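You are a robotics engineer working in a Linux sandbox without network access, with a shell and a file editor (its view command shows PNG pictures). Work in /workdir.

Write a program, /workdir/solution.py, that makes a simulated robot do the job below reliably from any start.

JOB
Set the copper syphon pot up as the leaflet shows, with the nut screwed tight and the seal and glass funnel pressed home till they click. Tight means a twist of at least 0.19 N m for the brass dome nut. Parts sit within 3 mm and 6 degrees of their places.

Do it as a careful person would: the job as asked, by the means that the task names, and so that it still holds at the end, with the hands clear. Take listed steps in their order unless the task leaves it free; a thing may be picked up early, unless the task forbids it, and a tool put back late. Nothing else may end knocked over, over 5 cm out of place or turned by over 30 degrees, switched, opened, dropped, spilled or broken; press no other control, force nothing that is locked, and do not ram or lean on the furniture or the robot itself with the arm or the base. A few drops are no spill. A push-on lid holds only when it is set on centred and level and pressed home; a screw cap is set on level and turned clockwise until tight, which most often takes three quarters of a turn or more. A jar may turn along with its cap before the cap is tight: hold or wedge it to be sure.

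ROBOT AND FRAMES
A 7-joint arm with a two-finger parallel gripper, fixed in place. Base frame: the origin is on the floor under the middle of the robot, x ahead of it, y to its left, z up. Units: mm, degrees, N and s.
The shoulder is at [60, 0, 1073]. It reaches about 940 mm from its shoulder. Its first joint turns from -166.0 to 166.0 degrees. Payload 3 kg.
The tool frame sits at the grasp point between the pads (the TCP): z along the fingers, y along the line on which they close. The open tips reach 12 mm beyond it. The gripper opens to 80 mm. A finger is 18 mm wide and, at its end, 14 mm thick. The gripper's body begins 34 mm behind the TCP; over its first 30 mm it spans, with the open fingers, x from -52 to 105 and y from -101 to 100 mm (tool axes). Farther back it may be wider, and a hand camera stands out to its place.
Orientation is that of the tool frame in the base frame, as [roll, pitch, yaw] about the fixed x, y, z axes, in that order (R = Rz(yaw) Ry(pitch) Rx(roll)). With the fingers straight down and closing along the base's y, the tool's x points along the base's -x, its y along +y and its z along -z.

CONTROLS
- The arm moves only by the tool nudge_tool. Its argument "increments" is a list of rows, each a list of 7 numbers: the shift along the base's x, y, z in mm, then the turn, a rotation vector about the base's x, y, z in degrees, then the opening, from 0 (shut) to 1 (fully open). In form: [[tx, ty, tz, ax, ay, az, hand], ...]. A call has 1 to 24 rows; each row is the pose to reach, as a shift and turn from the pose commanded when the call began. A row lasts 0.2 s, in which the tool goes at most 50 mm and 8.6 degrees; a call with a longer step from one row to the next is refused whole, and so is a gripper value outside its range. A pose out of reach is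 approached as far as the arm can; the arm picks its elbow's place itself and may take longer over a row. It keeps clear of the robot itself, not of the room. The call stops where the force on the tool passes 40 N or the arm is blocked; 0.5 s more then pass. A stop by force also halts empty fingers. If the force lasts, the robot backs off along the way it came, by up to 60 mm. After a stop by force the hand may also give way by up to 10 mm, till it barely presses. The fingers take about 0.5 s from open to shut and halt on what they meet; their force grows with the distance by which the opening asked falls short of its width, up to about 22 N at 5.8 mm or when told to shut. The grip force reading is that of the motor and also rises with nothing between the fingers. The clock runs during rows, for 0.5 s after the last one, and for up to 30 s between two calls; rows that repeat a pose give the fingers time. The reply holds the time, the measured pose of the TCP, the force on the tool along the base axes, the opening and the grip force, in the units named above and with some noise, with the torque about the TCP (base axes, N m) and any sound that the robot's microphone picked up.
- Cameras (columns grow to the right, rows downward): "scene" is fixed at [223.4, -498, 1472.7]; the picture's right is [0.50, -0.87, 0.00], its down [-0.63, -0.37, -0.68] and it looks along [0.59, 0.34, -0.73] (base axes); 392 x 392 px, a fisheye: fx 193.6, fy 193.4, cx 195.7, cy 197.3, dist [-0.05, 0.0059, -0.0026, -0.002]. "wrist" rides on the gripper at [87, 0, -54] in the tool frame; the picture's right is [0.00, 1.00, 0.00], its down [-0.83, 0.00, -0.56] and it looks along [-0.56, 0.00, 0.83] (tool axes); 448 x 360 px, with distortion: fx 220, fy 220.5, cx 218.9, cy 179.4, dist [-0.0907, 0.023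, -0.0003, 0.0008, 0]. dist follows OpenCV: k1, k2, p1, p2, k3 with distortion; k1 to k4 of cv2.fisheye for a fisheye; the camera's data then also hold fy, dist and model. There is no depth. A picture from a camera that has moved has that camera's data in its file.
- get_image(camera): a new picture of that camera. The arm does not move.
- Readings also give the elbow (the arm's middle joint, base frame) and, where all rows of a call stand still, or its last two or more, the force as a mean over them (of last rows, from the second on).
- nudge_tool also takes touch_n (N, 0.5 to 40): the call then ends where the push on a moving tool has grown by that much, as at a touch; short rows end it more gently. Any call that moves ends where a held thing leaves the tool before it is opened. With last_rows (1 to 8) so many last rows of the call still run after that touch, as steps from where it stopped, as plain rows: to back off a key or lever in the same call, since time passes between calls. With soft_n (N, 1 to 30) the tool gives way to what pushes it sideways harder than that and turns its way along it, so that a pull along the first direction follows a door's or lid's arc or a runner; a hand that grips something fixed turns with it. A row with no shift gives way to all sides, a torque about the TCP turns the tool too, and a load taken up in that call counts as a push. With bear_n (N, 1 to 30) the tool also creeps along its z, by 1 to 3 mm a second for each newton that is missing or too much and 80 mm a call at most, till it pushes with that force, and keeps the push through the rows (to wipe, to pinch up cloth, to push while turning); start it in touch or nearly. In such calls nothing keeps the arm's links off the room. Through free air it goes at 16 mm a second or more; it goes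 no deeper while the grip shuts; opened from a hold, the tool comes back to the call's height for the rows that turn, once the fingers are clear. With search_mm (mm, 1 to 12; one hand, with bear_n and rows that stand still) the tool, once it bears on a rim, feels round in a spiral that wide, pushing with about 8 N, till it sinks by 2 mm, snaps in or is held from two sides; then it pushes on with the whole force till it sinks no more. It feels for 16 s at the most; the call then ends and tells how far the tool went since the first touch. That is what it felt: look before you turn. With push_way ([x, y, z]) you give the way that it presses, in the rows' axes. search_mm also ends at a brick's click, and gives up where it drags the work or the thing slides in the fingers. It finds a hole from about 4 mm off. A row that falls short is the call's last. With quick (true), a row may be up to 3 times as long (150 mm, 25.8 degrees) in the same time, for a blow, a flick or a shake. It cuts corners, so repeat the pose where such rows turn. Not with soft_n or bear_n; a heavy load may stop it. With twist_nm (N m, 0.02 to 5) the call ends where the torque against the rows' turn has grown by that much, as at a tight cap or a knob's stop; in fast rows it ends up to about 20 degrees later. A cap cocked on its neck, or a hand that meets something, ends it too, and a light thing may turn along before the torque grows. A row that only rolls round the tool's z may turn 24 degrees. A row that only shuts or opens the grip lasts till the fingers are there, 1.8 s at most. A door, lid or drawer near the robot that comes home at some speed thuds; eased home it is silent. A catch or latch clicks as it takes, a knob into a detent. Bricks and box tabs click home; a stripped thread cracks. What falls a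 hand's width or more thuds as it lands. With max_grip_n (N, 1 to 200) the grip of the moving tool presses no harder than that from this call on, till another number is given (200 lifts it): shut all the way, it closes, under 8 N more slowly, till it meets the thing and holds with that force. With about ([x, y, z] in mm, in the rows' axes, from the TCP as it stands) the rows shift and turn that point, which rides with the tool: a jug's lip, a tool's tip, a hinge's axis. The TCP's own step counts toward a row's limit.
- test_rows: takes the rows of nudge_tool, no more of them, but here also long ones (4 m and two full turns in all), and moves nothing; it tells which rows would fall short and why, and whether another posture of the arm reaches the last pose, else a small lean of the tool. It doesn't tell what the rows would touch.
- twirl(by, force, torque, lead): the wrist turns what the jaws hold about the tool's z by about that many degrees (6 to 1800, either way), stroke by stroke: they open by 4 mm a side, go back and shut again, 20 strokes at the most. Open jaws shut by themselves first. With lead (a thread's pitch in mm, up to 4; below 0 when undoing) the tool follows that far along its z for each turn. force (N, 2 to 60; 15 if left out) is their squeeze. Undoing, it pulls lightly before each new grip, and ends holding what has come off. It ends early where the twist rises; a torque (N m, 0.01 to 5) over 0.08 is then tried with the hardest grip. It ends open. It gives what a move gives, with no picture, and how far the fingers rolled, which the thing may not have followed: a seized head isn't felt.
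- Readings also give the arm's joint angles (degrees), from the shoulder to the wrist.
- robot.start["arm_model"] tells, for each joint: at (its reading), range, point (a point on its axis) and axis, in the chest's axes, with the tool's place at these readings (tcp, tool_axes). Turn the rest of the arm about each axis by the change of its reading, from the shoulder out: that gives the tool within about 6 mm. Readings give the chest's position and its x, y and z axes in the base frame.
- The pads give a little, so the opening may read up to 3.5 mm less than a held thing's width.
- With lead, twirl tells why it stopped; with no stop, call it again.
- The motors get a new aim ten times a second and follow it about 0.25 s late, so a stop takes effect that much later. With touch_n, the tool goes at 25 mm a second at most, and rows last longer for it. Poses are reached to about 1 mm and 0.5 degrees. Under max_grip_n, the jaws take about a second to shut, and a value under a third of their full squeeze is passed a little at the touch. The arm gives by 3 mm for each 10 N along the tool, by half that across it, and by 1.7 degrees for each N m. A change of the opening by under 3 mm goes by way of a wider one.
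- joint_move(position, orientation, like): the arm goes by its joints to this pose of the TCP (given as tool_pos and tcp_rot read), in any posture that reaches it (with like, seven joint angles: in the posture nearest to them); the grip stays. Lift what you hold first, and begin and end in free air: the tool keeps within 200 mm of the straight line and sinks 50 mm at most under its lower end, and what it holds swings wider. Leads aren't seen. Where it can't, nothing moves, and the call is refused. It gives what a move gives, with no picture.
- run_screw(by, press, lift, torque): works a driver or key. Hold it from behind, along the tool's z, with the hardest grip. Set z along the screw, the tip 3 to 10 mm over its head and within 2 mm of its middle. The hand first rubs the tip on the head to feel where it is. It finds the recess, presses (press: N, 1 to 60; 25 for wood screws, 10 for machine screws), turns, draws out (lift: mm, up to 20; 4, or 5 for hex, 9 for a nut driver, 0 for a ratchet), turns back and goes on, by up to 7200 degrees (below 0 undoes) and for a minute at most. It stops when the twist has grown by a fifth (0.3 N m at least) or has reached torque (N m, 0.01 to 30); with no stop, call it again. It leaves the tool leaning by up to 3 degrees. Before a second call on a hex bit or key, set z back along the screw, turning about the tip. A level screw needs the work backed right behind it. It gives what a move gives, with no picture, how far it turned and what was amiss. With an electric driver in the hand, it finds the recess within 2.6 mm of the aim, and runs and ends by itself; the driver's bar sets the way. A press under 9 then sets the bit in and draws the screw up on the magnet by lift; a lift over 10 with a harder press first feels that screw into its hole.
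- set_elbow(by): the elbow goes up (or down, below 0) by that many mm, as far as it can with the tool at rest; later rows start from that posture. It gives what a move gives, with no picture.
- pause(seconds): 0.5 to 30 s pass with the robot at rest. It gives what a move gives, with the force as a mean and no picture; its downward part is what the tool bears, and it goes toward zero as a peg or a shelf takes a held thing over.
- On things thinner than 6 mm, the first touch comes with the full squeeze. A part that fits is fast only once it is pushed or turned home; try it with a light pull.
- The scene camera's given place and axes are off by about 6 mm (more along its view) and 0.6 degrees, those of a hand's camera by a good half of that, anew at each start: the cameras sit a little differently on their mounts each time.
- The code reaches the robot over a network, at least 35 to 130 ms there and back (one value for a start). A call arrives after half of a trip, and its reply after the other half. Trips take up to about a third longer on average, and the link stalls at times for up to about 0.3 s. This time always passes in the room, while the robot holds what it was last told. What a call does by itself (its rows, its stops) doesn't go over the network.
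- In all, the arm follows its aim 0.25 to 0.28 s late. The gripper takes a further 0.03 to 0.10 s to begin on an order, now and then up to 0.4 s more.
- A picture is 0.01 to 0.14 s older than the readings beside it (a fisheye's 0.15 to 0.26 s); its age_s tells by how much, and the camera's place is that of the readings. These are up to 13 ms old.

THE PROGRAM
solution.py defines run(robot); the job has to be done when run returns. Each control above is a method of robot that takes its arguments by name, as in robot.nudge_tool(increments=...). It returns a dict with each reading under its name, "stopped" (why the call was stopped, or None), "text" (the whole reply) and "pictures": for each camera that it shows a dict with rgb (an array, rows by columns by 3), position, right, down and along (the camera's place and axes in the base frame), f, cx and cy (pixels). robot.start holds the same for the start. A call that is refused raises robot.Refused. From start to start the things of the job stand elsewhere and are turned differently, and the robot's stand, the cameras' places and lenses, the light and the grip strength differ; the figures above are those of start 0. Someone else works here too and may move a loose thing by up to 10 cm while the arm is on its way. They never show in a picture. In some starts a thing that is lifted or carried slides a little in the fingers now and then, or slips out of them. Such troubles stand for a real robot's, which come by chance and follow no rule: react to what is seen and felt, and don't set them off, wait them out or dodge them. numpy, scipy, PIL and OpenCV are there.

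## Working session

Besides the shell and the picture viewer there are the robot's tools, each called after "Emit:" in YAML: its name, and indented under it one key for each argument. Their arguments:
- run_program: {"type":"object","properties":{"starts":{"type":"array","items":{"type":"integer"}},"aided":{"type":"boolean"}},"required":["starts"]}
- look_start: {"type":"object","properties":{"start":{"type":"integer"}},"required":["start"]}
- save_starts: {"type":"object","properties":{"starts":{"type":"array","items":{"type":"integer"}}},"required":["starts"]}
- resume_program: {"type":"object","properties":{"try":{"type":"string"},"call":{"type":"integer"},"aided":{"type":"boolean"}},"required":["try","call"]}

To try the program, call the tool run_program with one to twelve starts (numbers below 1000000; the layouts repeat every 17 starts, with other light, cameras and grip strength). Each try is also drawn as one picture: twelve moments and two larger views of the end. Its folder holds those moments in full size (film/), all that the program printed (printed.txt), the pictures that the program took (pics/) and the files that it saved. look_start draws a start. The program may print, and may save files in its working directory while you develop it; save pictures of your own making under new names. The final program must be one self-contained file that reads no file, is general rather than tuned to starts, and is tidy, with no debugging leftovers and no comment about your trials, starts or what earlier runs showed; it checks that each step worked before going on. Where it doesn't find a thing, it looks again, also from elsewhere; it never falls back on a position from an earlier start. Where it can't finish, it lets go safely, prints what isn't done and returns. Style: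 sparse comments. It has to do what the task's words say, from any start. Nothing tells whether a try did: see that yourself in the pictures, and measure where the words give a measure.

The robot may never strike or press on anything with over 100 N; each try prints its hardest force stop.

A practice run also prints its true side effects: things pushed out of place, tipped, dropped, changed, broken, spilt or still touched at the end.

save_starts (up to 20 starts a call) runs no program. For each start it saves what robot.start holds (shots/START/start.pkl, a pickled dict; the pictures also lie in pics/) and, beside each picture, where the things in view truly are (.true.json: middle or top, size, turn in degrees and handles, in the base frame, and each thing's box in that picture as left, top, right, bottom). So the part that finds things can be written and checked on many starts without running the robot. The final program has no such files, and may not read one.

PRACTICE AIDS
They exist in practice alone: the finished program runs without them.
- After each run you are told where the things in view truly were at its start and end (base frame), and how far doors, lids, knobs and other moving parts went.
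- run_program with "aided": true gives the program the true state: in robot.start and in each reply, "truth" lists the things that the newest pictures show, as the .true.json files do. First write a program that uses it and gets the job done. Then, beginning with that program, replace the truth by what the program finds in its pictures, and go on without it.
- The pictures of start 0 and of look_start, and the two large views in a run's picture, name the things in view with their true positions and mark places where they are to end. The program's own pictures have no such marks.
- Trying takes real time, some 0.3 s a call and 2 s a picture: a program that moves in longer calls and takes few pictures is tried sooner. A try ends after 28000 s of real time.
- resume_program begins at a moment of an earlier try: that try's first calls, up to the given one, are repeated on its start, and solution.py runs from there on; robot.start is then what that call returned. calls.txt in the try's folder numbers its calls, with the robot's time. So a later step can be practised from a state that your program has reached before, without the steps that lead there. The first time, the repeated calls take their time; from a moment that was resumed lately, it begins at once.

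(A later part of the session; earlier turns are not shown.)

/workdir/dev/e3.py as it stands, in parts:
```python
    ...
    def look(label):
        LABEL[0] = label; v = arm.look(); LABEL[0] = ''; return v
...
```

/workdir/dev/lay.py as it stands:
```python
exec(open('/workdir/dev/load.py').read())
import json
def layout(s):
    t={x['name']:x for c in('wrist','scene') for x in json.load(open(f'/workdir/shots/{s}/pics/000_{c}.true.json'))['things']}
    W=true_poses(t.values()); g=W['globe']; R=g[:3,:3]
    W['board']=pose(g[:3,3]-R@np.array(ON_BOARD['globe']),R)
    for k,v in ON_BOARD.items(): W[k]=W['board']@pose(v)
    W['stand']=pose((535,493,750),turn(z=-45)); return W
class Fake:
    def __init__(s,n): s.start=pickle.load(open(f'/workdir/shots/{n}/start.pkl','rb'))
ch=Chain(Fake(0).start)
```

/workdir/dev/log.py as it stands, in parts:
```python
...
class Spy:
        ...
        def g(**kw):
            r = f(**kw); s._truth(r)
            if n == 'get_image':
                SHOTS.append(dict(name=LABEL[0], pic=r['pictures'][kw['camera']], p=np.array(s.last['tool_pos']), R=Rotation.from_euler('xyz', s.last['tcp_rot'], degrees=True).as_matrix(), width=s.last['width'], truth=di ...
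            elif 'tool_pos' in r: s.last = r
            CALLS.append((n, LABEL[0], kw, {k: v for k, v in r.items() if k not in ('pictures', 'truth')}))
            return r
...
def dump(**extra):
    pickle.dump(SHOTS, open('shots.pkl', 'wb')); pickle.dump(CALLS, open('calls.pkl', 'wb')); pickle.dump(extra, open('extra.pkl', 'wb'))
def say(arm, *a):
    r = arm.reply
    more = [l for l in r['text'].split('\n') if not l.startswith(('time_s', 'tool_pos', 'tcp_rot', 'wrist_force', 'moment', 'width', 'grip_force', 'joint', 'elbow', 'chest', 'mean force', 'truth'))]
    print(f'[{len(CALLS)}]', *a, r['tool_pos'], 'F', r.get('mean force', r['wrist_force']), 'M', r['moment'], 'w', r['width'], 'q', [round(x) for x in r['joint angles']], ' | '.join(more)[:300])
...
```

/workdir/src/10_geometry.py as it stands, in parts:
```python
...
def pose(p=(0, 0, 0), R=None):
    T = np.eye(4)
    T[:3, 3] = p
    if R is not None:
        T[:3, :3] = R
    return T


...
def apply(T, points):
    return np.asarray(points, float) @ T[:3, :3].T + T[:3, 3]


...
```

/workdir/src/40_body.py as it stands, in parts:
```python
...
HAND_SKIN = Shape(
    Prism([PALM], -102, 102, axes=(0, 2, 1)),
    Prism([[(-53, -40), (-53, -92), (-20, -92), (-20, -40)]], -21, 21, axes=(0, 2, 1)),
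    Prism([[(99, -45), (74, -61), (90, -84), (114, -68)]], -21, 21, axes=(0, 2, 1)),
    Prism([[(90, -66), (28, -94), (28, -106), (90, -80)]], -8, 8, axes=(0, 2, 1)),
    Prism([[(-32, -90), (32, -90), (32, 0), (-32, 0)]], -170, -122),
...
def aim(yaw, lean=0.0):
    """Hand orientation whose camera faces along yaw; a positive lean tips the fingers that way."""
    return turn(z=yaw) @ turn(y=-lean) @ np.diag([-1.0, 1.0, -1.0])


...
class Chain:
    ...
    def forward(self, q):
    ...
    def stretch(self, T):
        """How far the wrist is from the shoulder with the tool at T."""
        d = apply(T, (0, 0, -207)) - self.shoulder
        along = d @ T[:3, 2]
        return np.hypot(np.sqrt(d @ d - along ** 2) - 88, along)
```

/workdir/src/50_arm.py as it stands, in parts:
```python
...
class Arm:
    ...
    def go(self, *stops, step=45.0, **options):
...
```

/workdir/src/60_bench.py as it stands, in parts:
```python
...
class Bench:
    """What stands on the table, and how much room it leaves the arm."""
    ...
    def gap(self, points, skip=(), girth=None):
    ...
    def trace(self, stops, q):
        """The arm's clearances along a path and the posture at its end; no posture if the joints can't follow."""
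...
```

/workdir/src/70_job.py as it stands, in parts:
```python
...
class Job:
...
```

View /workdir/tmp/s.png

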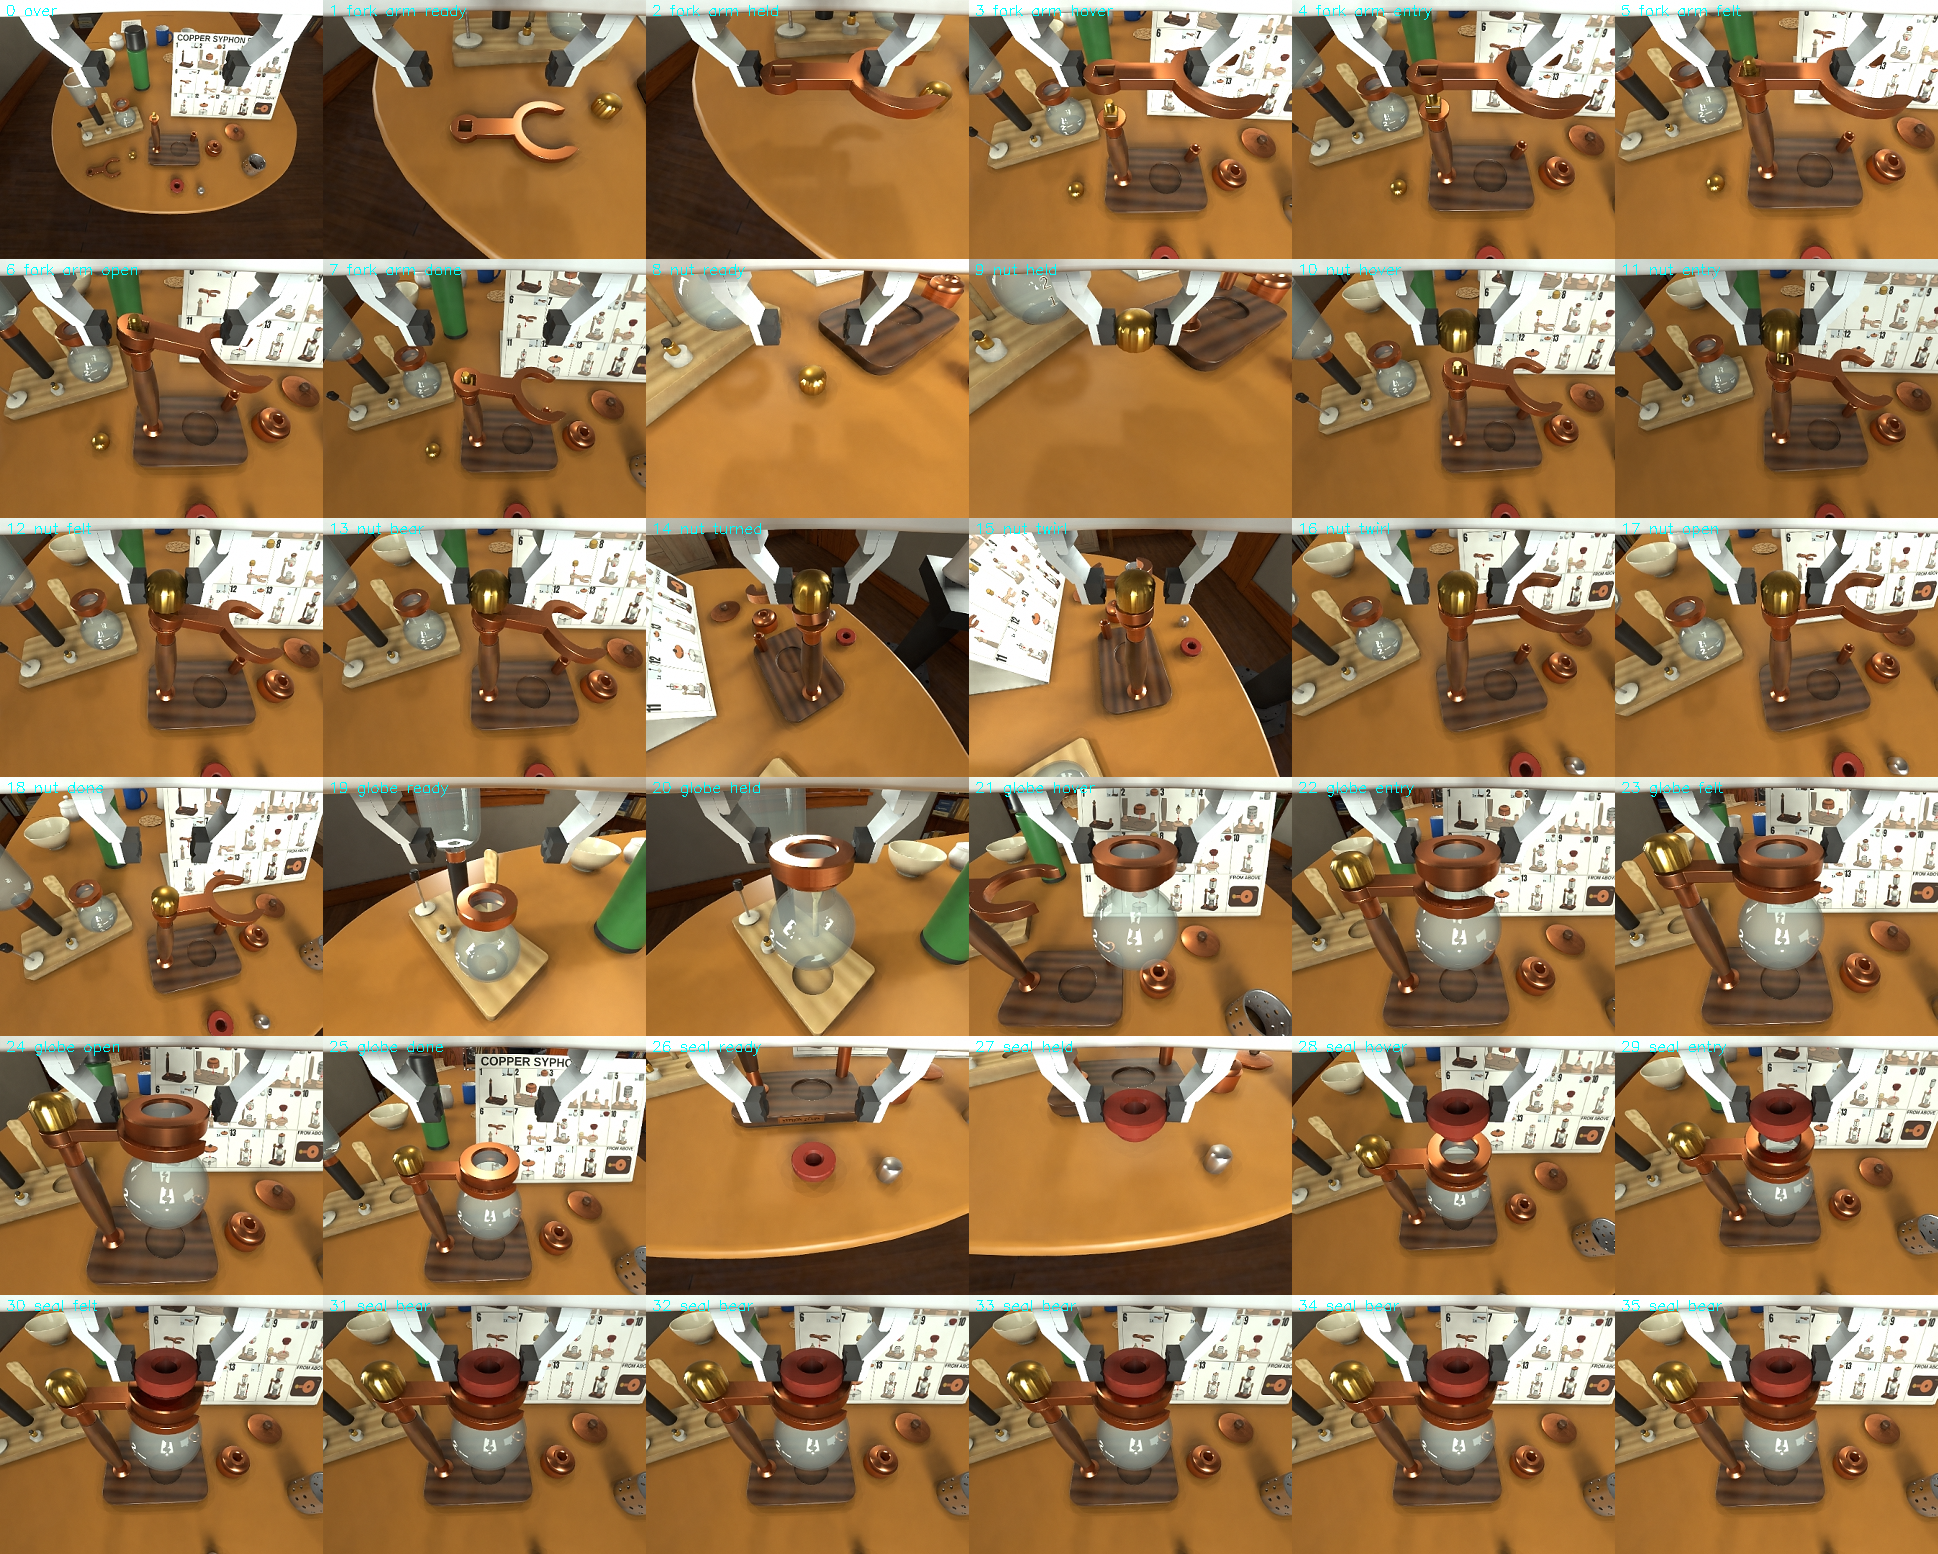

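```bash
cd /workdir; cat > dev/e5.py <<'E'

SURVEY = [((400, 400, 1200), 45, 0), ((300, 390, 1100), 45, -15), ((330, 520, 1100), 0, -10), ((400, 600, 1120), -50, 0), ((470, 470, 1130), -20, 20),
          ((500, 300, 1100), 45, -20), ((520, 320, 1100), 90, 10), ((600, 390, 1120), 140, 0), ((480, 500, 1120), 185, -15), ((480, 470, 1120), 235, 0)]
def run(robot):
    j = Job(Spy(robot)); arm = j.arm
    try:
        if arm.tool[2, 3] < 1140: arm.go(pose((*arm.tool[:2, 3], 1150), arm.tool[:3, :3]))
        for p, yaw, lean in SURVEY:
            arm.go(pose(p, aim(yaw, lean))); say(arm, 'at'); arm.look()
    except Trouble as e: say(arm, 'TROUBLE', e)
    finally: dump()
E
cat > tmp/a1.py <<'E'
exec(open('/workdir/dev/lay.py').read()); exec(open('/workdir/dev/e5.py').read())
b=Bench(ch); b.places.update(layout(0)); 
for s in (0,1,3,7):
    st=Fake(s).start; q=np.array(st['joint angles']); T=ch.forward(q)[0]; T=pose((*T[:2,3],1150),T[:3,:3])
    for p,y,l in SURVEY:
        B=pose(p,aim(y,l)); g,q=b.trace([T,B],q); T=B
        print(s,p,y,l,g.min().round(),None if q is None else q.round(), round(ch.stretch(B)), round(b.gap(apply(B,HAND_SKIN))))
        if q is None: break
E
python3 tmp/a1.py
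```

```text
0 (400, 400, 1200) 45 0 60.0 [ 66.  -7. -15. 107.  -2.  79.   6.] 550 60
0 (300, 390, 1100) 45 -15 60.0 [ 69.  -8. -12. 121.   2.  82.  12.] 493 60
0 (330, 520, 1100) 0 -10 60.0 [ 70.   9. -11. 103.  11.  74.  56.] 568 60
0 (400, 600, 1120) -50 0 60.0 [ 73.  26. -16.  77.   7.  78. 107.] 653 60
0 (470, 470, 1130) -20 20 60.0 [ 73.   8. -20. 102. -18.  65.  80.] 569 60
0 (500, 300, 1100) 45 -20 60.0 [ 59.  10. -26. 100.   0.  90. -12.] 577 60
0 (520, 320, 1100) 90 10 60.0 [ 59.  -2. -26. 118.   9.  59. -61.] 505 60
0 (600, 390, 1120) 140 0 60.0 [  55.   21.  -23.   84.    8.   76. -109.] 632 60
0 (480, 500, 1120) 185 -15 60.0 [  67.   11.  -16.  100.   -9.   59. -129.] 578 60
0 (480, 470, 1120) 235 0 60.0 [  59.   13.  -12.   94.    3.   73. -189.] 599 60
1 (400, 400, 1200) 45 0 60.0 [ 45.  -7.   5. 107.   1.  79.   4.] 550 60
1 (300, 390, 1100) 45 -15 60.0 [ 48.  -8.   8. 121.   4.  82.  10.] 493 60
1 (330, 520, 1100) 0 -10 60.0 [ 50.   9.  10. 103.   8.  74.  58.] 568 60
1 (400, 600, 1120) -50 0 60.0 [ 57.  25.   5.  77.  -2.  78. 112.] 653 60
1 (470, 470, 1130) -20 20 60.0 [ 53.   8.   1. 102. -21.  66.  82.] 569 60
1 (500, 300, 1100) 45 -20 60.0 [ 39.   9.  -4. 100.  -3.  91.  -9.] 577 60
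1 (520, 320, 1100) 90 10 60.0 [ 38.  -2.  -5. 118.  10.  59. -62.] 505 60
1 (600, 390, 1120) 140 0 60.0 [  38.   20.   -2.   84.    1.   76. -105.] 632 60
1 (480, 500, 1120) 185 -15 60.0 [  47.   11.    6.  100.  -14.   60. -126.] 578 60
1 (480, 470, 1120) 235 0 60.0 [  40.   13.   10.   94.   -2.   73. -185.] 599 60
3 (400, 400, 1200) 45 0 60.0 [ 21.  -8.  27. 107.   4.  79.   2.] 550 60
3 (300, 390, 1100) 45 -15 60.0 [ 25.  -9.  31. 121.   7.  82.   8.] 493 60
3 (330, 520, 1100) 0 -10 60.0 [ 28.  10.  34. 103.   3.  74.  61.] 568 60
3 (400, 600, 1120) -50 0 60.0 [ 41.  27.  26.  76. -12.  79. 117.] 653 60
3 (470, 470, 1130) -20 20 60.0 [ 32.   9.  24. 102. -25.  67.  84.] 569 60
3 (500, 300, 1100) 45 -20 60.0 [ 18.   9.  19. 100.  -6.  91.  -7.] 577 60
3 (520, 320, 1100) 90 10 60.0 [ 15.  -2.  18. 118.  11.  59. -63.] 505 60
3 (600, 390, 1120) 140 0 60.0 [  19.   21.   21.   84.   -8.   76. -100.] 632 60
3 (480, 500, 1120) 185 -15 60.0 [  26.   13.   29.  100.  -20.   61. -122.] 578 60
3 (480, 470, 1120) 235 0 60.0 [  18.   15.   35.   94.   -9.   73. -181.] 599 60
7 (400, 400, 1200) 45 0 60.0 [ 71.  -7. -20. 107.  -3.  79.   7.] 550 60
7 (300, 390, 1100) 45 -15 60.0 [ 74.  -8. -16. 121.   1.  82.  13.] 493 60
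7 (330, 520, 1100) 0 -10 60.0 [ 75.   9. -16. 103.  11.  74.  55.] 568 60
7 (400, 600, 1120) -50 0 60.0 [ 77.  27. -21.  76.  10.  79. 105.] 653 60
7 (470, 470, 1130) -20 20 60.0 [ 78.   9. -26. 102. -17.  65.  79.] 569 60
7 (500, 300, 1100) 45 -20 60.0 [ 64.  10. -30. 100.   1.  90. -12.] 577 60
7 (520, 320, 1100) 90 10 60.0 [ 64.  -2. -31. 118.   9.  59. -61.] 505 60
7 (600, 390, 1120) 140 0 60.0 [  58.   22.  -28.   84.   10.   76. -110.] 632 60
7 (480, 500, 1120) 185 -15 60.0 [  71.   12.  -21.  100.   -8.   59. -130.] 578 60
7 (480, 470, 1120) 235 0 60.0 [  63.   13.  -16.   94.    4.   73. -189.] 599 60
```

```bash
cd /workdir; sed -i 's/(400, 600, 1120), -50/(400, 600, 1120), -40/' dev/e5.py; cat src/[1-7]*.py dev/log.py dev/e5.py > solution.py
```

```text
(no output)
```

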